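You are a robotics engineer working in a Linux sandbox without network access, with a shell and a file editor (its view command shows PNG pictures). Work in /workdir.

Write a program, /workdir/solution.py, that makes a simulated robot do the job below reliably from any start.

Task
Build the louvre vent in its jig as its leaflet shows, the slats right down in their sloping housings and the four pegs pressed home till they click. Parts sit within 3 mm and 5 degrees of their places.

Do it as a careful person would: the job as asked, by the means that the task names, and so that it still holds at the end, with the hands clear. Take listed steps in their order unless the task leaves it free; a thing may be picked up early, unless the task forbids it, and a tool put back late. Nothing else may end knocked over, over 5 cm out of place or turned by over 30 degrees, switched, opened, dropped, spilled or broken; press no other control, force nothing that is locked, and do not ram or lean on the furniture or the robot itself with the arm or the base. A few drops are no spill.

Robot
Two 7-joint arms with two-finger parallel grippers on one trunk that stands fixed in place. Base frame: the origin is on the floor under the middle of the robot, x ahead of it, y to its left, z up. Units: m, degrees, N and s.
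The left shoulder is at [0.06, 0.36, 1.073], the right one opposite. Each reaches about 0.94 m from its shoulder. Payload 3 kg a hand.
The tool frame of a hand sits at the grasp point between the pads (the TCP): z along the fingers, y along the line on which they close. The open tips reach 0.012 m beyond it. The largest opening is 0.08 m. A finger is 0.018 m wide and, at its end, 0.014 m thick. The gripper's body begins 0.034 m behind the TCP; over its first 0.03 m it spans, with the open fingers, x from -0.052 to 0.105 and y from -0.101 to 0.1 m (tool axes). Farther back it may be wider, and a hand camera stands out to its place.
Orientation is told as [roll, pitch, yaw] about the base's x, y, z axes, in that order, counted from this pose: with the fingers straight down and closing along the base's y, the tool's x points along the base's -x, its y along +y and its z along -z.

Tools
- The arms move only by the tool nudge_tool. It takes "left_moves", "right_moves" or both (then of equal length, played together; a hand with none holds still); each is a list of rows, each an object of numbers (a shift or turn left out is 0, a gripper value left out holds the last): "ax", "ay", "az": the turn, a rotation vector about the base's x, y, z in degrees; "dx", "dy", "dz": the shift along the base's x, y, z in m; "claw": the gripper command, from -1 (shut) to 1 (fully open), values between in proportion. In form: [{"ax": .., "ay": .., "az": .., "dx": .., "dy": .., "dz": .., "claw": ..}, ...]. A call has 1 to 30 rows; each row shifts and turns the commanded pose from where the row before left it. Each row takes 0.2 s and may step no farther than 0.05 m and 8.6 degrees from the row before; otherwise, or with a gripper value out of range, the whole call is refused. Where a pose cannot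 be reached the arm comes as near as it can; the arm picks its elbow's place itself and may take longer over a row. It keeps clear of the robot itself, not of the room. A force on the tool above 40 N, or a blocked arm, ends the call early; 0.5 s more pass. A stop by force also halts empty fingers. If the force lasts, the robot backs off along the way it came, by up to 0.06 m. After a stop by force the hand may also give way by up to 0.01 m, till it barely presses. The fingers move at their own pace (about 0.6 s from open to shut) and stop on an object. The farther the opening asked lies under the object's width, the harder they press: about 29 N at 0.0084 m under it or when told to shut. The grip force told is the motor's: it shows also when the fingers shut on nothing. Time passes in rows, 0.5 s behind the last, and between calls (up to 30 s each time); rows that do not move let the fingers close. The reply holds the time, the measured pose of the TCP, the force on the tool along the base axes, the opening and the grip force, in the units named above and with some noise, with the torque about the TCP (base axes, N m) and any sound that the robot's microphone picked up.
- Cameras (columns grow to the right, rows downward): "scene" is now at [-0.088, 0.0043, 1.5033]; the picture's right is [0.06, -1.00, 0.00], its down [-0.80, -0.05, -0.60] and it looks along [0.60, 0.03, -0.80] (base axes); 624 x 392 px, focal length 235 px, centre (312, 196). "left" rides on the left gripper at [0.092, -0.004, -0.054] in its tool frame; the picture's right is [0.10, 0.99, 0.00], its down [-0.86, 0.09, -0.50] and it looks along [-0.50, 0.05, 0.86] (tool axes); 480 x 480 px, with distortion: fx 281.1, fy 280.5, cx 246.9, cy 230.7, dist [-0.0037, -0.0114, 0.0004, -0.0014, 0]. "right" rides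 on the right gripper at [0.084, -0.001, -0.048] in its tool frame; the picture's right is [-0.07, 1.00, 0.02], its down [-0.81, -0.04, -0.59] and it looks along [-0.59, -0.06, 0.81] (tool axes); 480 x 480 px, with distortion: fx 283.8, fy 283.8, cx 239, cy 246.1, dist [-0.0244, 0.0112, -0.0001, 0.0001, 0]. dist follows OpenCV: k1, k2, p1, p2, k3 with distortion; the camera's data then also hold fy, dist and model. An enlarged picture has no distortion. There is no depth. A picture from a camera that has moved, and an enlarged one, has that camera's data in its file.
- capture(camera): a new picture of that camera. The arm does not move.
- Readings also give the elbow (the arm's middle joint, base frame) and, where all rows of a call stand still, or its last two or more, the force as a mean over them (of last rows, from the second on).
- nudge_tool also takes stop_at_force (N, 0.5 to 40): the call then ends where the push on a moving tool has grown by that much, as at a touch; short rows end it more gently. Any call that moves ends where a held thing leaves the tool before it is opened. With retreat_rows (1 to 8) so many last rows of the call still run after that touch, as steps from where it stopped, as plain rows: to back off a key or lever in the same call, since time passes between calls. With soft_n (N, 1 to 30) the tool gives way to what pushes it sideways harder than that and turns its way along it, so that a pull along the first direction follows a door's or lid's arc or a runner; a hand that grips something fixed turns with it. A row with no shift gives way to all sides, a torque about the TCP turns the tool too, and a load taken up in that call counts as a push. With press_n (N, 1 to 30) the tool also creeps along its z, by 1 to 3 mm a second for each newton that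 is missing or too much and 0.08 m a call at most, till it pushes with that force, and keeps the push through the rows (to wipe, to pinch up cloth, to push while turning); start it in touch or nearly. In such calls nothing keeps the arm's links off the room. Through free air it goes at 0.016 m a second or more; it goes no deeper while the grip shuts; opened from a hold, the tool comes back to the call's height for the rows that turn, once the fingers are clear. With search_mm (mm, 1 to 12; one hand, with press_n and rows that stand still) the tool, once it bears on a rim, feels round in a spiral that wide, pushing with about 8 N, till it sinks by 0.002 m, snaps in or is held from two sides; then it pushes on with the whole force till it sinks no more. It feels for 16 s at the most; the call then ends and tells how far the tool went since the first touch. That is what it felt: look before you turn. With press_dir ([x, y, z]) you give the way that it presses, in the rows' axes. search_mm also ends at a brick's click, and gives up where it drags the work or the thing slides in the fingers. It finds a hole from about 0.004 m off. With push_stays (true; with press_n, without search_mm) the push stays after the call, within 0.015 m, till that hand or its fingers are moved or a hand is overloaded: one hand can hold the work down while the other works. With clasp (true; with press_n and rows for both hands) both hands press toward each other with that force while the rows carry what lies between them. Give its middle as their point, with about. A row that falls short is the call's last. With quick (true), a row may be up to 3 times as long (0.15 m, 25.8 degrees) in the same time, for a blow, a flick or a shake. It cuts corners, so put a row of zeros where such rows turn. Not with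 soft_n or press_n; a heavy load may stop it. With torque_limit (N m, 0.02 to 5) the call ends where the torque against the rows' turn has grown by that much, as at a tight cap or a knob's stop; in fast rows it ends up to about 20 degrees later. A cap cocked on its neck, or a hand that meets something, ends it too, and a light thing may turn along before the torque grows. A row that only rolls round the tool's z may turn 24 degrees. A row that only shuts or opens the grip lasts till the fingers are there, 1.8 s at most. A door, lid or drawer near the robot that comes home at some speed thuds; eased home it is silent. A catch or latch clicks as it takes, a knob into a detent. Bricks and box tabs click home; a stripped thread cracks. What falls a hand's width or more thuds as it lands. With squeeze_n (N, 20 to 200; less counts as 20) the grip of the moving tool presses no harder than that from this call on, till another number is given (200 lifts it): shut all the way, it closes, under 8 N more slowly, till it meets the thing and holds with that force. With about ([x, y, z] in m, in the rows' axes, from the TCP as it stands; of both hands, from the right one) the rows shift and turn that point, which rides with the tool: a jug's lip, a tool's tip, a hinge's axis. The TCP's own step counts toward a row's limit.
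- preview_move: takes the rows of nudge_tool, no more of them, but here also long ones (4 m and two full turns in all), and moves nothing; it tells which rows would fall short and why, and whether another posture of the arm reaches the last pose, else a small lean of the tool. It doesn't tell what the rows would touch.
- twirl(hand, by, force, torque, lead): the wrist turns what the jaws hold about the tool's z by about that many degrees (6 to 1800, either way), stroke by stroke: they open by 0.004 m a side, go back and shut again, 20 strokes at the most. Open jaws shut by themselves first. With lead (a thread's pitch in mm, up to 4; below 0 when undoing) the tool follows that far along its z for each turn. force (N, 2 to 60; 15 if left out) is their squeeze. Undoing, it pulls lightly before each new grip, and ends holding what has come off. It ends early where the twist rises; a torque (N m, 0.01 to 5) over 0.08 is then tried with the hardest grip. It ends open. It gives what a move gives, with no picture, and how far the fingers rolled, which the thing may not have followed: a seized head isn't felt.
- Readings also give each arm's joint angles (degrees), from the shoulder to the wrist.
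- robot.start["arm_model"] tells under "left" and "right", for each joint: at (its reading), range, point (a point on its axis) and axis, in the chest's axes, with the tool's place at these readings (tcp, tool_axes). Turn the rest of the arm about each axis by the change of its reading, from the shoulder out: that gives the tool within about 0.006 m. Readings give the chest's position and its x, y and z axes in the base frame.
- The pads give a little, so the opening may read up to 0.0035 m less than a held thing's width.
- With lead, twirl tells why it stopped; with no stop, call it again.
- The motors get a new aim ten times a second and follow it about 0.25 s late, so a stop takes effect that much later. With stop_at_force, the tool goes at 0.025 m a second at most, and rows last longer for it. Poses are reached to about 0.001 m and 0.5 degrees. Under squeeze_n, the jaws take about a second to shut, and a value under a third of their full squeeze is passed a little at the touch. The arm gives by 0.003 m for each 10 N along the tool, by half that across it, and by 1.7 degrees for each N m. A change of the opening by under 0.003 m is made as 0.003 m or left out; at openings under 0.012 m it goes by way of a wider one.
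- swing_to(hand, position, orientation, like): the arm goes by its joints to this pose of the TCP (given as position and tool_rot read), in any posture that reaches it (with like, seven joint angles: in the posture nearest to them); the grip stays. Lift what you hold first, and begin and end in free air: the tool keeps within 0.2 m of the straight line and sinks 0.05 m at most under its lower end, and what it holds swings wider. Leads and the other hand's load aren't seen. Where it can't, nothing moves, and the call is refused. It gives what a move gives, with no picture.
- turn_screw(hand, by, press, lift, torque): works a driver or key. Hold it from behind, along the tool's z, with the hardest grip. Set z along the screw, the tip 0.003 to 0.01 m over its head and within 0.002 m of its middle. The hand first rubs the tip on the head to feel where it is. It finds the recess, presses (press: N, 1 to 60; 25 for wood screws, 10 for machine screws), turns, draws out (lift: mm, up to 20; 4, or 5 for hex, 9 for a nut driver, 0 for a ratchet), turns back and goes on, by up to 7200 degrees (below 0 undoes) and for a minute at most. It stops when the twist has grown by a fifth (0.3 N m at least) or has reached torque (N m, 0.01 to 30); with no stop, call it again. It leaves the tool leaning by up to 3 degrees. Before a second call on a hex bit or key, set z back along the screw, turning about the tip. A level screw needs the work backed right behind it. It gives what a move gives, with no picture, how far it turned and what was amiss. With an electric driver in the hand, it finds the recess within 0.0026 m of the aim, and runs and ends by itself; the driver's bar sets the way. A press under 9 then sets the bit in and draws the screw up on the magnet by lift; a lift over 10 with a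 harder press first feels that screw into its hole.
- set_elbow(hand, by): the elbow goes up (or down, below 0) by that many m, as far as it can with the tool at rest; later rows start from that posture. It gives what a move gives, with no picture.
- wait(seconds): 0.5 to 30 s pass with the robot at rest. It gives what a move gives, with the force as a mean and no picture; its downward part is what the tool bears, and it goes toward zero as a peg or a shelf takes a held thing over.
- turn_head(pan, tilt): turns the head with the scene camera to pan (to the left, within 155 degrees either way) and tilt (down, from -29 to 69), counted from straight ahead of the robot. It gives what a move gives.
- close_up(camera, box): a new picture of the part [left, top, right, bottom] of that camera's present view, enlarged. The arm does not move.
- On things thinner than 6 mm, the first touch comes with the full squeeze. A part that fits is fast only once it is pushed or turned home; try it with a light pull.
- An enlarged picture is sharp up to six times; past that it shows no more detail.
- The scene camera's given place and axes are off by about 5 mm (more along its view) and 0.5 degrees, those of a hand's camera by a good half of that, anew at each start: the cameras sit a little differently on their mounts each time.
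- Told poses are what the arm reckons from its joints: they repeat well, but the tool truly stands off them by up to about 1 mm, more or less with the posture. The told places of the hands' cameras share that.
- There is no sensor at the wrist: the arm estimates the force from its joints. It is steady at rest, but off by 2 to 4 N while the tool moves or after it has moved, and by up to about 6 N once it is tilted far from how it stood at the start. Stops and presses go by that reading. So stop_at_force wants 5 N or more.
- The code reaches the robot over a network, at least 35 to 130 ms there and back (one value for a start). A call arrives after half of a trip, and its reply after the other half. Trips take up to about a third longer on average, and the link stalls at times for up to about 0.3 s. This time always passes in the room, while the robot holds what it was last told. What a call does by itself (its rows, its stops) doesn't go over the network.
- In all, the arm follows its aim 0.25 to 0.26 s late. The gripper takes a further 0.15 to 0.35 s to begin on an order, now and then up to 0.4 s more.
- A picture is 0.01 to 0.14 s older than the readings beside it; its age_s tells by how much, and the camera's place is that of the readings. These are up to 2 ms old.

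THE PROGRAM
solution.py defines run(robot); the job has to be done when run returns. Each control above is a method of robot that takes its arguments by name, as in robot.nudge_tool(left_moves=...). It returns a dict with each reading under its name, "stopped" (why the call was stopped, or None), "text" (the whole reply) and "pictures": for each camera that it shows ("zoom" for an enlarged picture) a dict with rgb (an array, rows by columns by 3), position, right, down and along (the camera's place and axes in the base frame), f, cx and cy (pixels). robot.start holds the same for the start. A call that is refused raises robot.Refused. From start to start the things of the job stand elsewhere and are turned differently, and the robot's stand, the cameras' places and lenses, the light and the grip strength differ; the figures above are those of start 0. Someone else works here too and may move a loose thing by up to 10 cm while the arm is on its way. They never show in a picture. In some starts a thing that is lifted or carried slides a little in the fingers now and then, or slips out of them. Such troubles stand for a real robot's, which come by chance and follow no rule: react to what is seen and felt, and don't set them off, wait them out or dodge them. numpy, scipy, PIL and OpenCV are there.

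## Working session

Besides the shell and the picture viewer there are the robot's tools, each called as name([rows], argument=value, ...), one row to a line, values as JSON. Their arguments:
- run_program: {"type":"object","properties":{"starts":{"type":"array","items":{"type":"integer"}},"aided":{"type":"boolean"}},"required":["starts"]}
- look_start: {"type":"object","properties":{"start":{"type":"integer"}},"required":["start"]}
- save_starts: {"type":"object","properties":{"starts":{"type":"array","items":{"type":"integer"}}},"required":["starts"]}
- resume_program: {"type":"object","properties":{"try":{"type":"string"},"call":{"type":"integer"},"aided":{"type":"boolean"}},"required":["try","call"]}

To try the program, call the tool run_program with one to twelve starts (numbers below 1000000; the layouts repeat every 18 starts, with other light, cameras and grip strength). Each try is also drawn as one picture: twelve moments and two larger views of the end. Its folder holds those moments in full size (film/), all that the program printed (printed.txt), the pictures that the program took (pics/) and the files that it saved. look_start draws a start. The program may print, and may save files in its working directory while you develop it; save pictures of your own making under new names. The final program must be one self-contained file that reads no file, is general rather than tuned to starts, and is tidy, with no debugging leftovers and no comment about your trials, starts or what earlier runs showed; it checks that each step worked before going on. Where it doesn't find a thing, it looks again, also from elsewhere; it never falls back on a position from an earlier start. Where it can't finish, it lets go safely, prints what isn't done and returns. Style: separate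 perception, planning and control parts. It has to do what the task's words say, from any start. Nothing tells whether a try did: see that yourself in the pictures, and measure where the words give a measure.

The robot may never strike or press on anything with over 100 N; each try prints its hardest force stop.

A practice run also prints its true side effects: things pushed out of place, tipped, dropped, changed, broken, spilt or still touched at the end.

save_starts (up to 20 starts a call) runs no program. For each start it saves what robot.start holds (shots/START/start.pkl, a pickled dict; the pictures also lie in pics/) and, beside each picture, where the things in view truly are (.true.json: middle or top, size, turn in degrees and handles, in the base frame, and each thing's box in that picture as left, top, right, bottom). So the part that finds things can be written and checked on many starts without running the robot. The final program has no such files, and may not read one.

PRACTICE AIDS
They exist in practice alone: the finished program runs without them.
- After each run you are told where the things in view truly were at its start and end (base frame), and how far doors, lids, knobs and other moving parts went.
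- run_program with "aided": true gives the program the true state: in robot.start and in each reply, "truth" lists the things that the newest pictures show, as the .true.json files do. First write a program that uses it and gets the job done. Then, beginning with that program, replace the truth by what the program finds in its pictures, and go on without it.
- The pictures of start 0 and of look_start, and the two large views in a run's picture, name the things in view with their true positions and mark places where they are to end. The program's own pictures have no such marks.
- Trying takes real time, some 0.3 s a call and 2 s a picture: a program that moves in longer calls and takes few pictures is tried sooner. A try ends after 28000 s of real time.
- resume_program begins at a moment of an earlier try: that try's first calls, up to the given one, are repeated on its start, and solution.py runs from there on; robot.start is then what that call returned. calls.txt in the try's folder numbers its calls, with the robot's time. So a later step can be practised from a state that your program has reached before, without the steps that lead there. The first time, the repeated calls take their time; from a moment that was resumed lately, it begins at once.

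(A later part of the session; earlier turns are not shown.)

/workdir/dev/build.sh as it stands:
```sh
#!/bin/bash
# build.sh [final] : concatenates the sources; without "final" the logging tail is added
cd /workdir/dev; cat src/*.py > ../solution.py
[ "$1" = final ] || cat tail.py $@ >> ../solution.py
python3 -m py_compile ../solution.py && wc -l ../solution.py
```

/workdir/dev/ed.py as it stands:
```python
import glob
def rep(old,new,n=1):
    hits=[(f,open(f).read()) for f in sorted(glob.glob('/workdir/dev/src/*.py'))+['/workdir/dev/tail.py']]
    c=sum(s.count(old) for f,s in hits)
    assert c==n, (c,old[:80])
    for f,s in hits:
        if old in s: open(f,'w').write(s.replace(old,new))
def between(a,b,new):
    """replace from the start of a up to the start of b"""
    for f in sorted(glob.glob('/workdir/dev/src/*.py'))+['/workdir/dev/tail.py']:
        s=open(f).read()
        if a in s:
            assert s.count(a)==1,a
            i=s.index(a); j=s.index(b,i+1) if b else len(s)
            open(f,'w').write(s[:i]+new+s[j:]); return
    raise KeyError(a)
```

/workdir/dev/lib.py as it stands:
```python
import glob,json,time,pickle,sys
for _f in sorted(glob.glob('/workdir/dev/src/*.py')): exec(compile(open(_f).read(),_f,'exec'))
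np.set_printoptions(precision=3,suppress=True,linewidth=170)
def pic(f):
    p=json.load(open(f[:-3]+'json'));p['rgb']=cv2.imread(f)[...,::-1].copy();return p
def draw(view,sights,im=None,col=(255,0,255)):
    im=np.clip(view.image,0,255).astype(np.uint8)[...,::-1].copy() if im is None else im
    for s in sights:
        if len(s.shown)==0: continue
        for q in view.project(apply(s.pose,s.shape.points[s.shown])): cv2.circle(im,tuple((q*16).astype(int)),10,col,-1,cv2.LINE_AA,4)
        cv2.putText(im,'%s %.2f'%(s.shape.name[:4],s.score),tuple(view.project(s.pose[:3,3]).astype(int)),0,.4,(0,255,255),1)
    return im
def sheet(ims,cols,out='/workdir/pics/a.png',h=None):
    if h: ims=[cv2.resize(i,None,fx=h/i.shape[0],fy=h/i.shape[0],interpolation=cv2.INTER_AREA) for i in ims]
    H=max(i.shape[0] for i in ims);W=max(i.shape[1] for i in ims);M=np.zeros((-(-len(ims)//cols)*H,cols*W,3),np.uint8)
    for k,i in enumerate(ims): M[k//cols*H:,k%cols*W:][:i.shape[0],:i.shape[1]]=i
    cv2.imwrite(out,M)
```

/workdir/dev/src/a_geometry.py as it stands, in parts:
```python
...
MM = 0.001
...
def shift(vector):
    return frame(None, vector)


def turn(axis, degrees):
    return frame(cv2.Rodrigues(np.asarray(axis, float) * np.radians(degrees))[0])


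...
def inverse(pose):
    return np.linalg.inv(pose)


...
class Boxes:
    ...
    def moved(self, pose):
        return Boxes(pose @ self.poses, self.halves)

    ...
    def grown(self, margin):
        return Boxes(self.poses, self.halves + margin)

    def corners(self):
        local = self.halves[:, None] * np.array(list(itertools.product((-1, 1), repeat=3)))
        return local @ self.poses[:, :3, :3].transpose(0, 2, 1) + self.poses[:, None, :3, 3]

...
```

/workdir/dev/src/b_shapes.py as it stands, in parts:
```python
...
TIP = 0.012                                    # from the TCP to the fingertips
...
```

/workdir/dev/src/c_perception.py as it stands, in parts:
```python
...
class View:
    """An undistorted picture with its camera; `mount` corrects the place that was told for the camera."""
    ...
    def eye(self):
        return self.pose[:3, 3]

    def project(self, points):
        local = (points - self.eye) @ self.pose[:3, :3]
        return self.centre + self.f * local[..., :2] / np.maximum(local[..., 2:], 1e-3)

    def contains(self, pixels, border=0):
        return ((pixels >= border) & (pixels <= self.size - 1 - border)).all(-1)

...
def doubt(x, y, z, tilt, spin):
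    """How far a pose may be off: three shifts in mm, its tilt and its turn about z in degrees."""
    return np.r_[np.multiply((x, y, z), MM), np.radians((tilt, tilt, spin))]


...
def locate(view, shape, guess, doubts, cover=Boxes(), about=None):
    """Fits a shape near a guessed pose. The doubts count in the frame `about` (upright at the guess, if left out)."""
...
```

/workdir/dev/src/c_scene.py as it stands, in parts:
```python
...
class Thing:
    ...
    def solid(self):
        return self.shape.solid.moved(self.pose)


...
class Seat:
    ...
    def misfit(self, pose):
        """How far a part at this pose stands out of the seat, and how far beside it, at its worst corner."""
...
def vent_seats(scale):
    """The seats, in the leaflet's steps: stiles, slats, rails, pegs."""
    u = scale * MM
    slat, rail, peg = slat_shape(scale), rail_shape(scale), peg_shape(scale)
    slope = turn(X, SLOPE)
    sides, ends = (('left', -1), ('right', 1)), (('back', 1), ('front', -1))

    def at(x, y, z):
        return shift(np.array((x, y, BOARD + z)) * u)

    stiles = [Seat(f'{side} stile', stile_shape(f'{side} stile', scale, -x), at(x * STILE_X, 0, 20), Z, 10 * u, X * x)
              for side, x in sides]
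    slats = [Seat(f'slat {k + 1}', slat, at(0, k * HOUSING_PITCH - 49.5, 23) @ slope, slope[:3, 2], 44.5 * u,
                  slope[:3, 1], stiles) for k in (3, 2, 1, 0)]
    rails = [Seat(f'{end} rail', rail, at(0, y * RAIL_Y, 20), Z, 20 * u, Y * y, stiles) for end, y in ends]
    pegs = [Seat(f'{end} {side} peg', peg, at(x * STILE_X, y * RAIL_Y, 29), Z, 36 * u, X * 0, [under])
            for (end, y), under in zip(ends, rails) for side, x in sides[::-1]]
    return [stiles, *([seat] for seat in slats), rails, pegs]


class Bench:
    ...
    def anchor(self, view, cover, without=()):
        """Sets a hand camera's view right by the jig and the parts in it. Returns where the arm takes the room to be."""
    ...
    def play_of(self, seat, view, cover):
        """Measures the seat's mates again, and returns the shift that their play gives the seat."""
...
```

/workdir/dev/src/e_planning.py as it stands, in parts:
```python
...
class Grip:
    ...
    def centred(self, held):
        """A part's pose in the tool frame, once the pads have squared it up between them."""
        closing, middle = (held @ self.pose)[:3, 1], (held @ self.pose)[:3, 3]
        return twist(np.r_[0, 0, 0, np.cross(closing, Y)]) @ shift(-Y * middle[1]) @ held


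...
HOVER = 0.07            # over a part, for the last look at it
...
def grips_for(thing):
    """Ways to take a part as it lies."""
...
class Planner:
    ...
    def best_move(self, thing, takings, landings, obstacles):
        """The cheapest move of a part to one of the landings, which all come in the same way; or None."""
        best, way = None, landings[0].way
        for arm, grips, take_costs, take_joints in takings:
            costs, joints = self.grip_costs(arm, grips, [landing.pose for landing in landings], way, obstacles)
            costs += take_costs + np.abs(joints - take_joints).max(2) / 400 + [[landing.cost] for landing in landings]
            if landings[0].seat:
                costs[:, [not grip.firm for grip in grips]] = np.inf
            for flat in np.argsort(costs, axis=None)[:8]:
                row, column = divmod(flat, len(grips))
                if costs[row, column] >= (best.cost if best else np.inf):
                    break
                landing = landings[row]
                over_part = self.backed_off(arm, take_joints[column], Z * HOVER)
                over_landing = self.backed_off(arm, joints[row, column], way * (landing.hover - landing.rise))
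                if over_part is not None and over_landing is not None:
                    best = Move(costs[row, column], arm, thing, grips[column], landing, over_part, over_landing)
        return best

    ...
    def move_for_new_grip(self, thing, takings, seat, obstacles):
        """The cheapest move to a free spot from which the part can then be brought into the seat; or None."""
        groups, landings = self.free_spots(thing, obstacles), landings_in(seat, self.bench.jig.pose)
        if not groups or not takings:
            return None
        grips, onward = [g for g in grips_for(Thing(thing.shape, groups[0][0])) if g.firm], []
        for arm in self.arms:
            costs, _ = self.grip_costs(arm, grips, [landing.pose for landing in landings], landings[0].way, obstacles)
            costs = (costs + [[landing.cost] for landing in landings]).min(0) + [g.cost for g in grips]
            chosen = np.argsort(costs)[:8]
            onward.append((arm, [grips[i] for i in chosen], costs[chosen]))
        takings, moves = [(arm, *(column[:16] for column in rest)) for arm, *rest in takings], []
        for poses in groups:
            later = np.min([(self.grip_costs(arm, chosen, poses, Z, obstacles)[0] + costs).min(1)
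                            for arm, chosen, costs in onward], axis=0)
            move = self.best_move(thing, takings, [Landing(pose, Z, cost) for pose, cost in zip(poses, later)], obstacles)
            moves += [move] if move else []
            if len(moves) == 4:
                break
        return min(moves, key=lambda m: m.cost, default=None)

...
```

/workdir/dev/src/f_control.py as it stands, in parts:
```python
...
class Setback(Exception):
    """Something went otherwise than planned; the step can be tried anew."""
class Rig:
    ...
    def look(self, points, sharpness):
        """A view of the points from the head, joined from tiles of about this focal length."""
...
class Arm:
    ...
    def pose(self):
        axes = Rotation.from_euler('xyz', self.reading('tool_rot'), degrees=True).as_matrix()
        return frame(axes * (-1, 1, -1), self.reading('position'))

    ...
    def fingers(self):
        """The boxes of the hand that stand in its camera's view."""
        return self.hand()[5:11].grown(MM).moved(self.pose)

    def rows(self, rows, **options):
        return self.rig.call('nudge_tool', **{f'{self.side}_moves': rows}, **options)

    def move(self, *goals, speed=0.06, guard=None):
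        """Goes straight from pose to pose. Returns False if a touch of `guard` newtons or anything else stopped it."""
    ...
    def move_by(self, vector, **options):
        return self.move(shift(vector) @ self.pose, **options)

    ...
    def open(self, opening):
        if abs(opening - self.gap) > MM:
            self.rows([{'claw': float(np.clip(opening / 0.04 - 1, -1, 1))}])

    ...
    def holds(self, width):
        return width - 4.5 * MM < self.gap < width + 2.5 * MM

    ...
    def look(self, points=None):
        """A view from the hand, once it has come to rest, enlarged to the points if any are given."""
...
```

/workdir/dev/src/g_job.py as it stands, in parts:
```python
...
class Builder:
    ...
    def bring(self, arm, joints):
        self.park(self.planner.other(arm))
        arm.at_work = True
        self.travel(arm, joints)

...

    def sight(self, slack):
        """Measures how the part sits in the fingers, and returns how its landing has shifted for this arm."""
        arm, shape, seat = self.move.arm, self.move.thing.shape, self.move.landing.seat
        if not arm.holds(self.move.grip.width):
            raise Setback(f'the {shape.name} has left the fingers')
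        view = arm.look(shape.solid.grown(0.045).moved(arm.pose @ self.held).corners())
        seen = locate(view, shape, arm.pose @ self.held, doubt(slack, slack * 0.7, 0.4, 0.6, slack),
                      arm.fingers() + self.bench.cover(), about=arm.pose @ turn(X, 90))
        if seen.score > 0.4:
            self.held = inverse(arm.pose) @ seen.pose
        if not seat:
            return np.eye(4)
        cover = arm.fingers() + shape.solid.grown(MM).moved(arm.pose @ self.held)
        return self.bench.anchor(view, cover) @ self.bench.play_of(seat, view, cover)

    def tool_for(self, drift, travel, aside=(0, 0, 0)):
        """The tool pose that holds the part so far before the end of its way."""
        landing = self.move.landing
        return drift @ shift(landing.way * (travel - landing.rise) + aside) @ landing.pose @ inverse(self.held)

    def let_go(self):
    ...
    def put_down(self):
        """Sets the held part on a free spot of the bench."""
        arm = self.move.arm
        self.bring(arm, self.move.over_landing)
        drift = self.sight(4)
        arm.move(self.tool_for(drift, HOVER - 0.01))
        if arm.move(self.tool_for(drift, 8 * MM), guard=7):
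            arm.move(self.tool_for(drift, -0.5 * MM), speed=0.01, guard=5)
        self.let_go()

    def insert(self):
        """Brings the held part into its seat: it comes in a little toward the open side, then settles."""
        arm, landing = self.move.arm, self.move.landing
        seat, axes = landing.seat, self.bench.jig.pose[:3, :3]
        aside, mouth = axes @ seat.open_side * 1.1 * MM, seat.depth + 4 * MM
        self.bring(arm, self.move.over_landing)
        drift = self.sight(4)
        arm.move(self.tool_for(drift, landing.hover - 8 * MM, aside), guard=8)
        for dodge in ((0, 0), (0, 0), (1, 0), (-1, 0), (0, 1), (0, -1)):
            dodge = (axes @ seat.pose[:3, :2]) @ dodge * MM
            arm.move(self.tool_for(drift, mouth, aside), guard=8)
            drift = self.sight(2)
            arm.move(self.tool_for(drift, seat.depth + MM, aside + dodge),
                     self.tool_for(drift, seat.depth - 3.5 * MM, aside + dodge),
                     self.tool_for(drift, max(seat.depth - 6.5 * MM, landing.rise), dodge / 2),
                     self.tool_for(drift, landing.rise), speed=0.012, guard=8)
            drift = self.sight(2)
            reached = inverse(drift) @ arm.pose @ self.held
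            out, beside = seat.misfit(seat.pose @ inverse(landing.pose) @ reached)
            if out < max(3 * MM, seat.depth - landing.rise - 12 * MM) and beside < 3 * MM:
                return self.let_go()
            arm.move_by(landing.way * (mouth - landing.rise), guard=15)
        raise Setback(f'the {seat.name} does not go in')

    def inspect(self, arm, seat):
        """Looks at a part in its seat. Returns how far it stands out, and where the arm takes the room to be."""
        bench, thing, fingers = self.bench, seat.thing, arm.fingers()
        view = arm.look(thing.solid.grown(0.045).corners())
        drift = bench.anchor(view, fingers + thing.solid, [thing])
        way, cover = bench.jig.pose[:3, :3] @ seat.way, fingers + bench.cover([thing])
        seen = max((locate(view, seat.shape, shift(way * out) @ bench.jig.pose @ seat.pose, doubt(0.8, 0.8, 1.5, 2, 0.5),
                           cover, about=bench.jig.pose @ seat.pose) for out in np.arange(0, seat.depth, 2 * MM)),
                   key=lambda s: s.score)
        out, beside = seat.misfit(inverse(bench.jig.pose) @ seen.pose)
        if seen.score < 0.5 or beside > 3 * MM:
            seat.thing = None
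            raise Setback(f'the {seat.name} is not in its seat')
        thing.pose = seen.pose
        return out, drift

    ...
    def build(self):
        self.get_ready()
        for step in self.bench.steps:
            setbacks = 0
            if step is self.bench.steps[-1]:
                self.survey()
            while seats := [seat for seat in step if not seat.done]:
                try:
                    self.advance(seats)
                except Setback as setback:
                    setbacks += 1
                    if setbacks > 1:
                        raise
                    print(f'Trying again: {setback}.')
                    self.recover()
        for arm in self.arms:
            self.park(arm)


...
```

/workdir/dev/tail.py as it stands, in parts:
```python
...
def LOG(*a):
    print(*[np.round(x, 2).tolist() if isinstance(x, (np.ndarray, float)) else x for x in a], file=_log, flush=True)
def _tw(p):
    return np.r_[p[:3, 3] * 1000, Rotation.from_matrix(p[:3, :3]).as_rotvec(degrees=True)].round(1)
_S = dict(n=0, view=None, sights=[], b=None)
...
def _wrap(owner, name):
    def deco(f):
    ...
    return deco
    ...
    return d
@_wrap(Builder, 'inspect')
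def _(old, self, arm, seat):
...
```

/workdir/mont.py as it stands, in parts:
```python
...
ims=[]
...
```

View /workdir/pics/a.png

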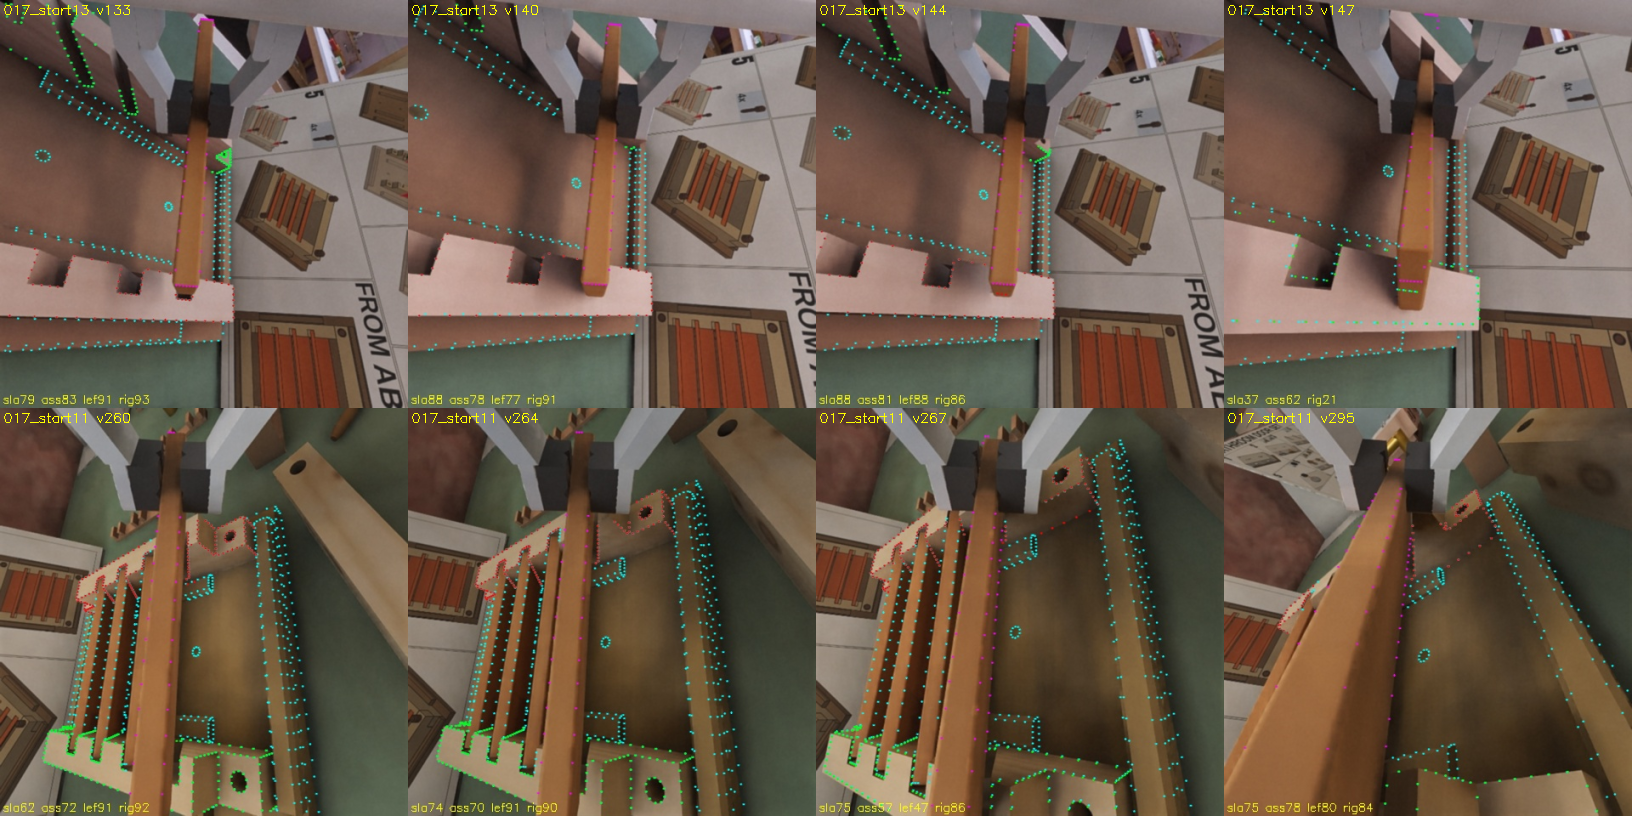

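```bash
cd /workdir && python3 - <<'EOF'
import json
for l in open('runs/017_start13/truth.jsonl'):
    n,t=json.loads(l)
    if n in(123,129,133,137,140):
        print(n,[x for x in t if 'slat' in json.dumps(x)][:2])
EOF
ls runs/017_start13/pics | grep png | tail -14 | tr '\n' ' '; sed -n 120,135p runs/017_start13/calls.txt | cut -c1-150
```

```text
123 [{'name': 'cedar slat', 'centre': [0.827, 0.1, 0.74], 'size': [0.146, 0.008, 0.039], 'yaw': -7.0, 'tilt': 0, 'foot_top_z': [0.72, 0.759]}, {'name': 'cedar slat', 'centre': [0.827, 0.131, 0.74], 'size': [0.146, 0.008, 0.039], 'yaw': -7.0, 'tilt': 0, 'foot_top_z': [0.72, 0.759]}]
129 [{'name': 'cedar slat', 'centre': [0.827, 0.1, 0.74], 'size': [0.146, 0.008, 0.039], 'yaw': -7.0, 'tilt': 0, 'foot_top_z': [0.72, 0.759]}, {'name': 'cedar slat', 'centre': [0.826, 0.131, 0.81], 'size': [0.146, 0.008, 0.039], 'yaw': -6.0, 'tilt': 1, 'foot_top_z': [0.79, 0.83]}]
133 [{'name': 'cedar slat', 'centre': [0.827, 0.1, 0.74], 'size': [0.146, 0.008, 0.039], 'yaw': -7.0, 'tilt': 0, 'foot_top_z': [0.72, 0.759]}, {'name': 'cedar slat', 'centre': [0.619, 0.169, 0.808], 'size': [0.146, 0.008, 0.039], 'yaw': -7.0, 'tilt': 41, 'foot_top_z': [0.79, 0.826]}]
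137 [{'name': 'cedar slat', 'centre': [0.827, 0.1, 0.74], 'size': [0.146, 0.008, 0.039], 'yaw': -7.0, 'tilt': 0, 'foot_top_z': [0.72, 0.759]}, {'name': 'cedar slat', 'centre': [0.621, 0.181, 0.794], 'size': [0.146, 0.008, 0.039], 'yaw': -8.0, 'tilt': 40, 'foot_top_z': [0.775, 0.814]}]
140 [{'name': 'cedar slat', 'centre': [0.827, 0.1, 0.74], 'size': [0.146, 0.008, 0.039], 'yaw': -7.0, 'tilt': 0, 'foot_top_z': [0.72, 0.759]}, {'name': 'cedar slat', 'centre': [0.623, 0.189, 0.783], 'size': [0.146, 0.008, 0.039], 'yaw': -10.0, 'tilt': 42, 'foot_top_z': [0.76, 0.806]}]
163_zoom.png 167_zoom.png 171_zoom.png 175_zoom.png 181_zoom.png 190_zoom.png 194_zoom.png 195_zoom.png 196_zoom.png 197_zoom.png 198_zoom.png 199_zoom.png 202_zoom.png 211_zoom.png 120 185.9 s swing_to
121 190.6 s swing_to
122 191.9 s wait
123 192.0 s close_up
124 193.4 s nudge_tool
125 194.2 s nudge_tool
126 196.4 s nudge_tool
127 198.2 s nudge_tool
128 199.6 s nudge_tool
129 203.1 s nudge_tool
130 204.6 s swing_to
131 205.9 s swing_to
132 207.2 s wait
133 207.3 s close_up
134 208.2 s nudge_tool
135 209.3 s nudge_tool
```

```bash
cd /workdir/dev && python3 - <<'EOF'
from ed import *
between("    def sight(self, slack):","    def tool_for",'''    def sight(self, along, down, swivel):
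        """Measures how the part sits in the fingers, where it may have slid and swivelled by so much.

        Returns how its landing has shifted for this arm.
        """
        arm, shape, seat = self.move.arm, self.move.thing.shape, self.move.landing.seat
        if not arm.holds(self.move.grip.width):
            raise Setback(f'the {shape.name} has left the fingers')
        view = arm.look(shape.solid.grown(0.045).moved(arm.pose @ self.held).corners())
        pads, cover = arm.pose @ shift(Z * TIP / 3) @ turn(X, 90), arm.fingers() + self.bench.cover()
        near, far = (locate(view, shape, arm.pose @ self.held, doubt(x, y, 0.4, 0.6, degrees), cover, pads)
                     for x, y, degrees in ((along, down, swivel), (shape.half.max() / MM / 6, 5, 8)))
        seen = far if far.score > max(near.score + 0.15, 0.6) else near
        if seen.score > 0.4:
            self.held = inverse(arm.pose) @ seen.pose
        elif shape.name != 'peg':
            raise Setback(f"the {shape.name} can't be made out in the fingers")
        if not seat:
            return np.eye(4)
        cover = arm.fingers() + shape.solid.grown(MM).moved(arm.pose @ self.held)
        return self.bench.anchor(view, cover) @ self.bench.play_of(seat, view, cover)

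''')
rep("""        drift = self.sight(4)
        arm.move(self.tool_for(drift, HOVER - 0.01))""","""        drift = self.sight(2, 3, 1)
        arm.move(self.tool_for(drift, HOVER - 0.01))""")
between("    def insert(self):","    def inspect",'''    def level(self, drift):
        """Rests the held slat on both stiles, next to its housings: that squares it in the fingers."""
        arm, landing = self.move.arm, self.move.landing
        depth, aside = landing.seat.depth, self.bench.jig.pose[:3, :3] @ landing.seat.open_side * -3.3 * MM
        arm.move(self.tool_for(drift, depth + 9 * MM, aside), guard=8)
        if arm.move(self.tool_for(drift, depth - 10 * MM, aside), speed=0.008, guard=7):
            raise Setback('the slat did not come to rest on the stiles')
        resting = self.tool_for(drift, depth, aside) @ self.held
        lengthwise = (inverse(resting) @ arm.pose @ self.held)[0, 3]
        self.held = self.move.grip.centred(inverse(arm.pose) @ resting @ shift(X * lengthwise))
        arm.move_by(landing.way * 7 * MM)

    def lag(self, drift, travel):
        """How far the held part's worst corner is from where it should be, so far before the end of its way."""
        seat, wanted = self.move.landing.seat, self.tool_for(drift, travel) @ self.held
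        return max(seat.misfit(seat.pose @ inverse(wanted) @ self.move.arm.pose @ self.held))

    def insert(self):
        """Brings the held part into its seat: it comes in a little toward the open side, then settles."""
        arm, landing = self.move.arm, self.move.landing
        seat, axes = landing.seat, self.bench.jig.pose[:3, :3]
        aside, mouth = axes @ seat.open_side * 1.1 * MM, seat.depth + 4 * MM
        entered = max(seat.depth - 10 * MM, landing.rise)
        self.bring(arm, self.move.over_landing)
        drift = self.sight(2, 3, 1)
        arm.move(self.tool_for(drift, landing.hover - 8 * MM, aside), guard=8)
        for dodge in ((0, 0), (0, 0), (1, 0), (-1, 0), (0, 1), (0, -1)):
            dodge = (axes @ seat.pose[:3, :2]) @ dodge * MM
            if seat.shape.name == 'slat':
                self.level(drift)
            arm.move(self.tool_for(drift, mouth, aside), guard=8)
            drift = self.sight(2, 0.4, 0.15) if seat.shape.name == 'slat' else self.sight(1.5, 1.5, 1)
            arm.move(self.tool_for(drift, seat.depth + 2 * MM, aside + dodge), speed=0.012)
            arm.move(self.tool_for(drift, seat.depth - 3 * MM, aside + dodge),
                     self.tool_for(drift, max(seat.depth - 6 * MM, entered), dodge / 2),
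                     self.tool_for(drift, entered), speed=0.012, guard=8)
            drift = self.sight(0.7, 1, 4)
            if self.lag(drift, entered) < 3.5 * MM:
                arm.move(self.tool_for(drift, landing.rise), speed=0.015, guard=8)
                return self.let_go()
            arm.move_by(landing.way * (mouth + 10 * MM - entered), guard=15)
        raise Setback(f'the {seat.name} does not go in')

''')
rep("slope[:3, 2], 44.5 * u","slope[:3, 2], 44 * u")
rep("""                costs[:, [not grip.firm for grip in grips]] = np.inf""","""                costs[:, [not arm.can_guide(thing.shape, grip) for grip in grips]] = np.inf""")
rep("""        grips, onward = [g for g in grips_for(Thing(thing.shape, groups[0][0])) if g.firm], []
        for arm in self.arms:
""","""        onward = []
        for arm in self.arms:
            grips = [grip for grip in grips_for(Thing(thing.shape, groups[0][0])) if arm.can_guide(thing.shape, grip)]
""")
rep('''    def rows(self, rows, **options):''','''    def can_guide(self, shape, grip):
        """Whether the grip will do for seating the part. Of a slat, the camera has to see the nearer end."""
        if shape.name != 'slat' or not grip.firm:
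            return grip.firm
        self.lens.pose = grip.pose @ self.camera
        end = shape.half * (np.sign(grip.pose[0, 0]), 0, 1)
        return abs(grip.pose[0, 3]) < 0.55 * shape.half[0] and self.lens.contains(self.lens.project(end), 22)

    def rows(self, rows, **options):''')
rep("if setbacks > 1:","if setbacks > 3:")
rep("""@_wrap(Builder, 'inspect')""","""@_wrap(Builder, 'level')
def _(old, self, d):
    h = self.held; old(self, d); LOG(' #%d level slid' % _S['n'], _tw(self.held @ inverse(h)), 'gap', self.move.arm.gap * 1000)
@_wrap(Builder, 'recover')
def _(old, self):
    import sys; LOG('#%d RECOVER' % _S['n'], sys.exc_info()[1]); old(self)
@_wrap(Builder, 'inspect')""")
EOF
./build.sh
```

```text
1860 ../solution.py
```

run_program(starts=[6,11,13], aided=true)

```text
start 6: the program ran to its end; ended at 724 s after 485 calls; force stops 0; side effects: louvre peg1 on the floor; louvre peg2 on the floor; picture: runs/018_start6/film.png
truly, at the start (base frame, m): left stile middle [0.413, 0.106, 0.736], turned -26.0 degrees; lapped rail middle [0.4, -0.08, 0.736], turned 11.0 degrees; right stile middle [0.308, 0.181, 0.736], turned 0.0 degrees; lapped rail middle [0.622, -0.091, 0.736], turned 4.0 degrees; cedar slat middle [0.793, 0.052, 0.739], turned -4.0 degrees; cedar slat middle [0.801, 0.112, 0.739], turned -6.0 degrees; cedar slat middle [0.799, 0.139, 0.739], turned -4.0 degrees; cedar slat middle [0.801, 0.183, 0.739], turned -4.0 degrees; oak peg middle [0.741, 0.021, 0.721], turned 163.0 degrees; oak peg middle [0.786, -0.064, 0.721], turned 79.0 degrees; oak peg middle [0.819, -0.107, 0.721], turned 32.0 degrees; oak peg middle [0.856, -0.056, 0.721], turned -148.0 degrees; louvre vent leaflet middle [0.595, 0.32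, 0.849], turned -4.0 degrees; manifold leaflet middle [0.609, 0.542, 0.849], turned 176.0 degrees
truly, at the end (base frame, m): left stile middle [0.511, 0.107, 0.748], turned -4.0 degrees; lapped rail middle [0.576, 0.012, 0.748], turned -4.0 degrees; right stile middle [0.651, 0.098, 0.748], turned -4.0 degrees; lapped rail middle [0.587, 0.193, 0.748], turned -4.0 degrees; cedar slat middle [0.584, 0.152, 0.75], turned -4.0 degrees; cedar slat middle [0.58, 0.085, 0.75], turned -4.0 degrees; cedar slat middle [0.582, 0.119, 0.75], turned -4.0 degrees; cedar slat middle [0.578, 0.052, 0.75], turned 176.0 degrees; oak peg middle [0.741, 0.021, 0.721], turned 163.0 degrees; oak peg middle [1.146, -0.371, 0.001], turned 173.0 degrees; oak peg middle [1.434, -0.383, 0.001], turned 89.0 degrees; oak peg middle [0.856, -0.056, 0.721], turned -148.0 degrees; louvre vent leaflet middle [0.595, 0.32, 0.849], turned -4.0 degrees
Trying again: the fingers did not get the peg.
Trying again: swing_to was refused: it found no way there; nothing moved.
Trying again: swing_to was refused: it found no way there; nothing moved.
Stopped: there is no way to bring a part to the back right peg.

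start 11: the program ran to its end; ended at 848 s after 605 calls; force stops 0; side effects: louvre peg2 on the floor; picture: runs/018_start11/film.png
truly, at the start (base frame, m): left stile middle [0.426, 0.06, 0.73], turned 37.0 degrees; lapped rail middle [0.431, -0.082, 0.73], turned -6.0 degrees; right stile middle [0.324, 0.007, 0.73], turned 2.0 degrees; lapped rail middle [0.61, -0.052, 0.73], turned 16.0 degrees; cedar slat middle [0.808, 0.06, 0.733], turned -2.0 degrees; cedar slat middle [0.81, 0.101, 0.733], turned -2.0 degrees; cedar slat middle [0.811, 0.141, 0.733], turned -2.0 degrees; cedar slat middle [0.813, 0.182, 0.733], turned -2.0 degrees; oak peg middle [0.733, -0.07, 0.717], turned -162.0 degrees; oak peg middle [0.788, -0.081, 0.717], turned -178.0 degrees; oak peg middle [0.862, -0.107, 0.717], turned -102.0 degrees; oak peg middle [0.86, 0.031, 0.717], turned 89.0 degrees; louvre vent leaflet middle [0.565, 0.324, 0.838], turned -3.0 degrees; manifold leaflet middle [0.608, 0.542, 0.838], turned 175.0 degrees; brass bathroom bolt middle [0.94, -0.043, 0.734], turned -2.0 degrees
truly, at the end (base frame, m): left stile middle [0.529, 0.101, 0.741], turned -2.0 degrees; lapped rail middle [0.591, 0.015, 0.741], turned -2.0 degrees; right stile middle [0.659, 0.097, 0.741], turned -2.0 degrees; lapped rail middle [0.597, 0.184, 0.741], turned -2.0 degrees; cedar slat middle [0.592, 0.052, 0.744], turned 178.0 degrees; cedar slat middle [0.594, 0.084, 0.744], turned -2.0 degrees; cedar slat middle [0.595, 0.115, 0.744], turned -2.0 degrees; cedar slat middle [0.595, 0.146, 0.744], turned -2.0 degrees; oak peg middle [0.662, 0.182, 0.751], turned -35.0 degrees; oak peg middle [0.531, 0.187, 0.767], turned -172.0 degrees; oak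 peg middle [1.003, -0.36, -0.003], turned -95.0 degrees; oak peg middle [0.86, 0.031, 0.717], turned 89.0 degrees; louvre vent leaflet middle [0.565, 0.324, 0.838], turned -3.0 degrees; manifold leaflet middle [0.608, 0.542, 0.838], turned 175.0 degrees
Trying again: the back right peg still stands 1.9 mm proud.
Trying again: the back left peg is not in its seat.
Trying again: the back left peg does not go in.
Stopped: there is no way to bring a part to the back left peg.

start 13: the program ran to its end; ended at 522 s after 363 calls; force stops 1, the hardest at 40 N; side effects: louvre slat3 is still touched; picture: runs/018_start13/film.png
truly, at the start (base frame, m): left stile middle [0.394, 0.278, 0.736], turned -11.0 degrees; lapped rail middle [0.462, 0.01, 0.736], turned -29.0 degrees; right stile middle [0.46, 0.165, 0.736], turned -32.0 degrees; lapped rail middle [0.644, -0.031, 0.736], turned -9.0 degrees; cedar slat middle [0.827, 0.1, 0.74], turned -7.0 degrees; cedar slat middle [0.827, 0.131, 0.74], turned -7.0 degrees; cedar slat middle [0.837, 0.19, 0.74], turned -7.0 degrees; cedar slat middle [0.846, 0.218, 0.74], turned -6.0 degrees; oak peg middle [0.645, 0.006, 0.721], turned -11.0 degrees; oak peg middle [0.703, 0.01, 0.721], turned -96.0 degrees; oak peg middle [0.847, -0.033, 0.721], turned 14.0 degrees; oak peg middle [0.8, -0.001, 0.721], turned 14.0 degrees; louvre vent leaflet middle [0.643, 0.381, 0.841], turned -7.0 degrees; manifold leaflet middle [0.669, 0.602, 0.841], turned 173.0 degrees
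truly, at the end (base frame, m): left stile middle [0.545, 0.172, 0.749], turned -7.0 degrees; lapped rail middle [0.462, 0.01, 0.736], turned -29.0 degrees; right stile middle [0.691, 0.155, 0.749], turned -7.0 degrees; lapped rail middle [0.644, -0.031, 0.736], turned -9.0 degrees; cedar slat middle [0.619, 0.157, 0.769], turned -30.0 degrees; cedar slat middle [0.624, 0.215, 0.752], turned -7.0 degrees; cedar slat middle [0.506, 0.315, 0.733], turned -8.0 degrees; cedar slat middle [0.614, 0.124, 0.821], turned -4.0 degrees; oak peg middle [0.645, 0.006, 0.721], turned -11.0 degrees; oak peg middle [0.703, 0.01, 0.721], turned -96.0 degrees; oak peg middle [0.847, -0.033, 0.721], turned 14.0 degrees; oak peg middle [0.799, 0.001, 0.721], turned 84.0 degrees; louvre vent leaflet middle [0.645, 0.385, 0.841], turned -8.0 degrees; brass bathroom bolt middle [0.95, -0.006, 0.737], turned -7.0 degrees; brass thumbturn middle [0.982, 0.203, 0.735], turned 6.0 degrees; brass lever middle [1.049, 0.149, 0.746], turned -7.0 degrees
Trying again: the slat 3 is not in its seat.
Trying again: the slat can't be made out in the fingers.
Trying again: the slat 3 does not go in.
Stopped: swing_to was refused: it found no way there; nothing moved.
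```

```bash
cd /workdir && W=140 dev/L 13 | grep -v 'force on the tool changed' | sed -n '/#119 PLAN/,/#2[3-9].* PLAN/p' | head -40; grep -h level runs/018*/log.txt | sed 's/, / /g' 
```

```text
 #136 level slid [0.0 -0.7 -1.6 -0.9 -0.1 0.3] gap 6.9
 #147 level slid [-0.2 -0.3 -1.1 -0.2 0.3 -0.2] gap 6.9
 #186 level slid [-0.0 0.1 -1.8 -0.0 0.1 -0.1] gap 6.9
 #226 level slid [0.1 0.0 -0.2 0.0 0.0 -0.0] gap 6.9
 #265 level slid [-0.1 0.1 -0.4 0.7 -0.0 0.1] gap 6.9
 #141 level slid [-0.3 0.1 2.1 -0.1 -0.4 -0.2] gap 7.6
 #152 level slid [0.1 -0.1 -1.2 -0.1 0.5 -0.0] gap 7.6
 #191 level slid [-0.3 -0.2 1.8 -0.1 -0.4 -0.0] gap 7.6
 #242 level slid [3.3 0.2 16.2 0.1 0.3 -0.0] gap 7.6
 #253 level slid [1.5 0.1 21.8 0.1 0.3 0.3] gap 7.6
 #299 level slid [-3.0 -0.2 13.8 0.4 0.2 0.1] gap 7.6
 #310 level slid [-0.4 -0.3 1.3 -0.2 0.2 -0.3] gap 7.6
 #321 level slid [-0.9 -0.2 4.3 -0.5 0.2 -0.3] gap 7.6
 #332 level slid [-0.9 -0.2 4.8 0.1 0.1 -0.2] gap 7.6
 #343 level slid [-1.0 -0.3 4.7 0.1 0.2 -0.1] gap 7.6
 #354 level slid [-0.9 -0.1 4.4 -0.8 0.1 -0.3] gap 7.6
 #142 level slid [0.3 -0.3 -1.3 -0.1 -0.2 0.1] gap 7.5
 #182 level slid [-0.6 -0.2 3.2 0.2 -0.2 -0.2] gap 7.0
 #222 level slid [-0.0 -0.0 1.4 0.3 0.1 0.0] gap 7.5
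 #280 level slid [-0.1 -0.1 0.1 0.3 0.3 0.1] gap 7.5
```

```bash
cd /workdir && W=150 dev/L 6 | sed -n '/front rail felt/,$p' ; W=150 dev/L 11 | sed -n '/front rail felt/,$p' | head -48
```

```text
front rail felt 0.1 seen 1.3 False
#380 take_in 0s missing {}
#380 PLAN 0s right peg [0.25 -0.19] -> back right peg cost 3.05 grip [-8 0 20] tilts [30 54] rise 24
 #389 take 0.89 [-0.2 0.3 -1 0 0 0] gap 23.9
#389 RECOVER the fingers did not get the peg
#397 take_in 4s missing {}
#397 PLAN 0s right peg [0.22 -0.15] -> back right peg cost 3.25 grip [-8 0 21] tilts [42 42] rise 18
 #407 take 0.91 [-0.2 0.7 -0.9 -0.5 -0.1 0.1] gap 13
   #408 swing_to was refused: it found no way there; nothing moved
#408 RECOVER swing_to was refused: it found no way there; nothing moved
#416 take_in 4s missing {'peg': 1}
#420 take_in 1s missing {'peg': 1}
   #422 swing off [18 7 -6 105 -4 61 -78] [12 7 0 105 -5 61 -78]
#425 take_in 2s missing {'peg': 1}
#432 take_in 2s missing {'peg': 1}
#436 take_in 2s missing {'peg': 1}
#439 take_in 0s missing {'peg': 1}
#442 take_in 1s missing {'peg': 1}
#442 PLAN 0s right peg [0.28 -0.2] -> back right peg cost 3.33 grip [-8 0 21] tilts [42 42] rise 18
 #452 take 0.9 [-0.4 0.6 -1.1 0.8 0 -0.1] gap 13.3
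   #453 swing_to was refused: it found no way there; nothing moved
#453 RECOVER swing_to was refused: it found no way there; nothing moved
#461 take_in 4s missing {'peg': 2}
#465 take_in 1s missing {'peg': 2}
#470 take_in 2s missing {'peg': 2}
#475 take_in 2s missing {'peg': 2}
#479 take_in 2s missing {'peg': 1}
#482 take_in 0s missing {'peg': 1}
#485 take_in 1s missing {'peg': 1}
end 520s real
front rail felt 0.8 seen 1.1 False
#364 take_in 0s missing {}
#364 PLAN 2s right peg [0.14 -0.16] -> [-0.19 -0.18] cost 3.13 grip [-6 0 17] tilts [0 0] rise 0
 #373 take 0.87 [-0.1 0.2 0.5 -0.3 0.2 0] gap 12.2
 #376 sight [79] slid [0.1 -0.2 -0.6 0 0.5 0.1] drift [0 0 0] at [-69.6 0.1 6.5 0.1 -0.4 0.3] F [-1 -1 -1]
#381 PLAN 0s right peg [-0.19 -0.18] -> back right peg cost 2.85 grip [-13 0 20] tilts [43 42] rise 17
 #391 take 0.89 [-0.5 0.1 0.8 -0.2 0 0] gap 12.2
 #395 sight [50 67 83] slid [0.5 -0.6 -0.8 0.3 -0.5 0.1] drift [0.5 -0.2 0.9] at [-0.3 -0.1 41 -0.3 -0.5 -0.3] F [0 -2 -2]
 #399 sight [73 76 78] slid [-0.7 -0.8 0.8 -0.6 1.4 0.9] drift [0.5 0 0.9] at [0 -0.5 20.5 1.8 1.5 -0.1] F [1 -2 -3]
 #403 sight [81 80 76] slid [-0.6 -0.4 0.6 -0.4 0.9 0.6] drift [0.6 -0.1 0.7] at [0.3 0.1 7 0.8 0.6 -0.1] F [2 -4 -1]
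 #410 inspect back right peg [68 76] out 18.43 [0.6 0.4 18.4 -0.2 0.5 0]
 #418 inspect back right peg [54 82] out 0.74 [-0.3 0.4 -0.7 0 0.1 0]
back right peg felt 1.9 seen 0.7 False
#418 RECOVER the back right peg still stands 1.9 mm proud
#426 take_in 0s missing {}
 #429 inspect back right peg [59 81] out 0.41 [0.5 0.5 -0.4 0.2 -0.2 0]
 #437 inspect back right peg [66 75] out 0.05 [0.4 0.3 0 0.1 0.4 0]
back right peg felt 0.5 seen 0 False
#437 PLAN 0s right peg [0.2 -0.17] -> back left peg cost 5.28 grip [-12 -1 18] tilts [19 69] rise 23
 #447 take 0.84 [-0.4 0.6 0.1 -0.4 0.2 0] gap 12
 #451 sight [37 62 88] slid [0 0 0 0 0 0] drift [1.1 -0.3 0.4] at [-0.9 0.5 35.6 0.1 0.3 -0.1] F [-1 -1 -2]
 #455 sight [32 63 89] slid [0 0 0 0 0 0] drift [0.9 -0.3 0.5] at [0.4 0.1 15.6 0 0.3 -0.1] F [0 -2 -3]
 #459 sight [32 62 84] slid [0 0 0 0 0 0] drift [0.9 0.7 1.5] at [-0.3 -1.3 0.5 0.1 -0.6 0.2] F [-1 -2 -2]
 #466 inspect failed [66 33]
#466 RECOVER the back left peg is not in its seat
#473 take_in 3s missing {'peg': 1}
#476 take_in 2s missing {'peg': 1}
#481 take_in 1s missing {'peg': 1}
#486 take_in 2s missing {'peg': 1}
#490 take_in 3s missing {}
#490 PLAN 1s right peg [0.27 -0.2] -> [-0.19 -0.18] cost 6.47 grip [-13 1 16] tilts [32 32] rise 0
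   #498 nudge_tool stopped in row 6 (right hand): the force on the tool changed []
 #500 take 0.89 [0 -0.3 -0.2 0 -0.1 0] gap 12
 #504 sight [57] slid [1 1.1 -1 -0.8 0.4 0.8] drift [0 0 0] at [-70.2 -1.2 6.9 1.2 -0.6 -0.3] F [0 0 0]
   #507 nudge_tool stopped in row 5 (right hand): the force on the tool changed []
#509 PLAN 0s right peg [-0.19 -0.18] -> back left peg cost 2.4 grip [-9 0 19] tilts [42 43] rise 17
 #519 take 0.89 [-0.8 -5 -2.2 4.3 -0.1 -0.4] gap 12.2
 #523 sight [72 61 50] slid [-0.2 -0.4 -0.2 -0.1 0 0.3] drift [0.8 -0.7 0.6] at [-0.3 0.1 42.4 0.1 -0.1 -0.1] F [-1 -3 -1]
 #527 sight [71 61 49] slid [0 0.3 -0.3 0.4 0.6 -0.4] drift [0.9 -0.2 0.7] at [-0.6 -0.7 21.9 -0.5 0.6 0] F [-1 -3 0]
   #529 nudge_tool stopped in row 5 (right hand): the force on the tool changed []
 #531 sight [68 54 46] slid [-0.6 -0.2 -0.5 0.8 4.1 -0.7] drift [1.5 0.5 0.7] at [-1.9 0.1 19.3 -0.9 4.2 0] F [-1 -4 -1]
 #535 sight [72 58 46] slid [-0.4 0.3 -0.1 0 0.1 0] drift [1.4 0.4 0.8] at [0.4 -1.3 21.8 -0.2 -0.2 -0.1] F [-2 -3 -1]
   #537 nudge_tool stopped in row 4 (right hand): the force on the tool changed []
 #539 sight [75 54 48] slid [0 0.1 0.2 0.3 0.5 -0.3] drift [1.4 0.4 0.4] at [0.1 -0.7 22.4 -0.6 0.3 0.1] F [0 -3 0]
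   #541 nudge_tool stopped in row 3 (right hand): the force on the tool changed []
 #543 sight [76 59 50] slid [-0.1 0 -0.3 -0.1 0.3 0.1] drift [1.2 0.4 0.7] at [-0.4 -0.2 24.4 0 0.3 -0.1] F [0 -2 -2]
   #545 nudge_tool stopped in row 4 (right hand): the force on the tool changed []
 #547 sight [76 60 48] slid [-0.5 0 0.1 0 2 0.1] drift [1.5 0.3 0.7] at [-0.1 0.4 24.9 0 2 0] F [0 -1 0]
```

```bash
cd /workdir && W=140 dev/L 13 | grep -v 'force on the tool changed' | awk '/slat 4 cost/{p=1} p' | head -24;  d=runs/018_start13; e=runs/018_start11; python3 mont.py pics/a.png 4 0.8 0 $d/v144.jpg $d/v148.jpg $d/v194.jpg $d/v198.jpg $e/v399.jpg $e/v410.jpg $e/v455.jpg $e/v466.jpg
```

```text
#123 PLAN 2s left slat [0.22 -0.01] -> slat 4 cost 1.64 grip [0 0 22] tilts [12 41] rise 3
 #133 take 0.93 [5.7 1.4 5.8 0 -0.1 0.1] gap 7.6
 #137 sight [85 84 92 92] slid [0.2 -0.1 -0.2 0.1 0.3 0.2] drift [0 0.2 -0.2] at [-0.1 0 68.6 -0.2 0.3 -0.3] F [-2 -1 2]
 #141 level slid [-0.3 0.1 2.1 -0.1 -0.4 -0.2] gap 7.6
 #144 sight [85 80 87 92] slid [0.1 0.2 -1.3 0 -0.1 0.1] drift [0.2 0.5 -0.3] at [-0.2 -1.1 48.7 -0.2 -0.1 0] F [-3 -2 3]
 #148 sight [85 80 81 92] slid [-0.7 -0.1 2.2 0 -1.7 -0.1] drift [0.3 0.5 -0.5] at [1.1 -0.7 31.5 -0.2 -1.8 0.1] F [-1 -2 3]
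 #152 level slid [0.1 -0.1 -1.2 -0.1 0.5 0] gap 7.6
 #155 sight [84 80 90 93] slid [0.5 0 -0.6 0.1 -0.2 0] drift [0.1 0.6 -0.1] at [-0.5 -0.7 47.8 -0.1 0 0.3] F [-2 -2 3]
 #159 sight [89 78 72 93] slid [0.3 -0.1 -1.3 0 0.4 0] drift [0.2 0.7 -0.3] at [0 0.6 35.1 -0.1 0.6 -0.1] F [-2 -2 2]
 #166 inspect slat 4 [78 84] out 1.21 [0 -0.1 -1.2 0.1 0 -0.1]
 #174 inspect slat 4 [78 83] out 1.44 [0 -0.1 -1.1 0.2 0.3 -0.1]
slat 4 felt 0.3 seen 1.4 False
#174 PLAN 1s left slat [0.22 -0.04] -> slat 3 cost 1.29 grip [12 0 18] tilts [12 41] rise 8
 #183 take 0.91 [5.5 1.2 5.5 0 -0.2 0.1] gap 7.6
 #187 sight [88 80 88 94] slid [0.2 0.2 1.6 0.1 -1.2 0] drift [0.2 0.6 0.1] at [-0.2 1 61.5 -0.3 -1.5 -0.1] F [-2 -1 2]
 #191 level slid [-0.3 -0.2 1.8 -0.1 -0.4 0] gap 7.6
 #194 sight [85 80 83 94] slid [1.4 0.3 -0.6 0.1 -5.1 -0.3] drift [0.2 0.5 -0.3] at [1.1 -1.3 42.5 -0.1 -5.4 -0.1] F [-1 -1 2]
 #198 sight [82 80 89 91] slid [0 -0.1 0.3 0 -0.1 0] drift [0.2 0.9 -0.1] at [0.3 0.1 28.4 -0.2 0.4 0] F [-2 -2 5]
 #205 inspect failed [67 24]
#205 RECOVER the slat 3 is not in its seat
#213 take_in 2s missing {'slat': 1}
#216 take_in 1s missing {'slat': 1}
#219 take_in 1s missing {'slat': 1}
#222 take_in 4s missing {'slat': 1 'peg': 1}
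```

View /workdir/pics/a.png

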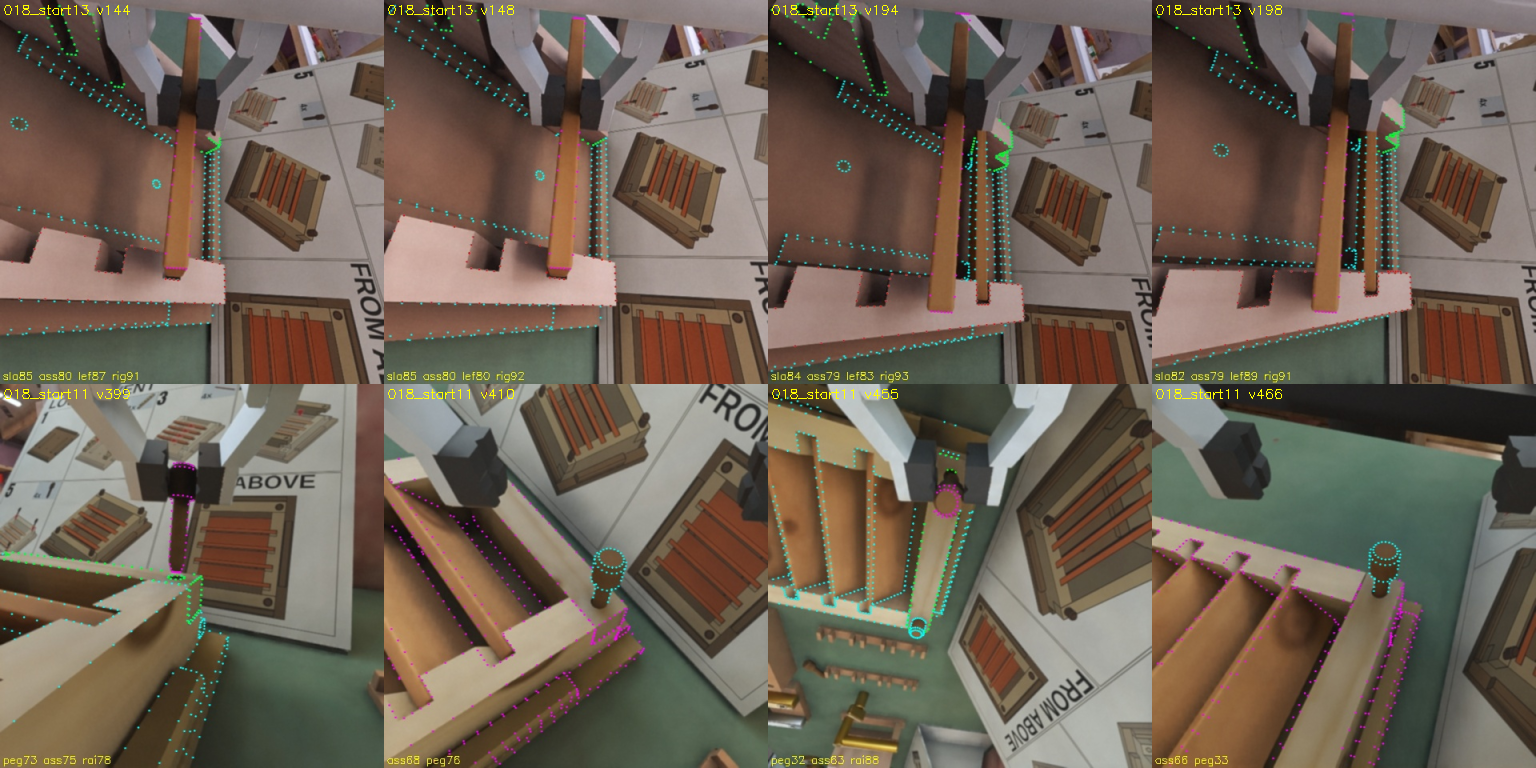

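```bash
cd /workdir && cat > dev/P.py <<'EOF'
import glob,os,re
def rawpic(run,n):
    """file of the picture taken by call n"""
    calls=[l.split() for l in open(run+'/calls.txt') if re.match(r'\d+ ',l)]
    k=[int(c[0]) for c in calls if c[-1]=='close_up'].index(n)
    return sorted(glob.glob(run+'/pics/*_zoom.png'),key=lambda f:int(os.path.basename(f).split('_')[0]))[k]
EOF
echo "from P import rawpic" >> dev/lib.py; sed -i '1i import sys; sys.path.insert(0,"/workdir/dev")' dev/lib.py
cd dev; python3 - <<'EOF'
from lib import *
e='../runs/018_start11'
ims=[]
for n,(x,y) in ((466,(290,205)),(455,(224,140)),(437,(240,240))):
    im=cv2.imread(rawpic(e,n))[::-1,::-1]; v=View(pic(rawpic(e,n))); print(n,v.grain,v.f)
    s=60 if n!=437 else 120
    ims.append(cv2.resize(im[y-s:y+s,x-s:x+s],(360,360),interpolation=cv2.INTER_CUBIC))
import os
print([f for f in os.listdir('../runs/018_start6') if f.startswith('v38')])
ims.append(cv2.resize(cv2.imread('../runs/018_start6/v383.jpg'),(360,360)))
sheet(ims,4)
EOF
grep -o "sound[^,]*" ../runs/018_start11/printed.txt | head; grep -rl "click" ../runs/0*/printed.txt ../runs/0*/calls.txt | head -3; grep -rhi "sound\|thud" ../runs/0*/printed.txt | head -3
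```

```text
466 0.8842713832855225 330.4
455 1.3338587284088135 263.3
437 1.1024550199508667 285.9
['v380.jpg', 'v383.jpg']
```

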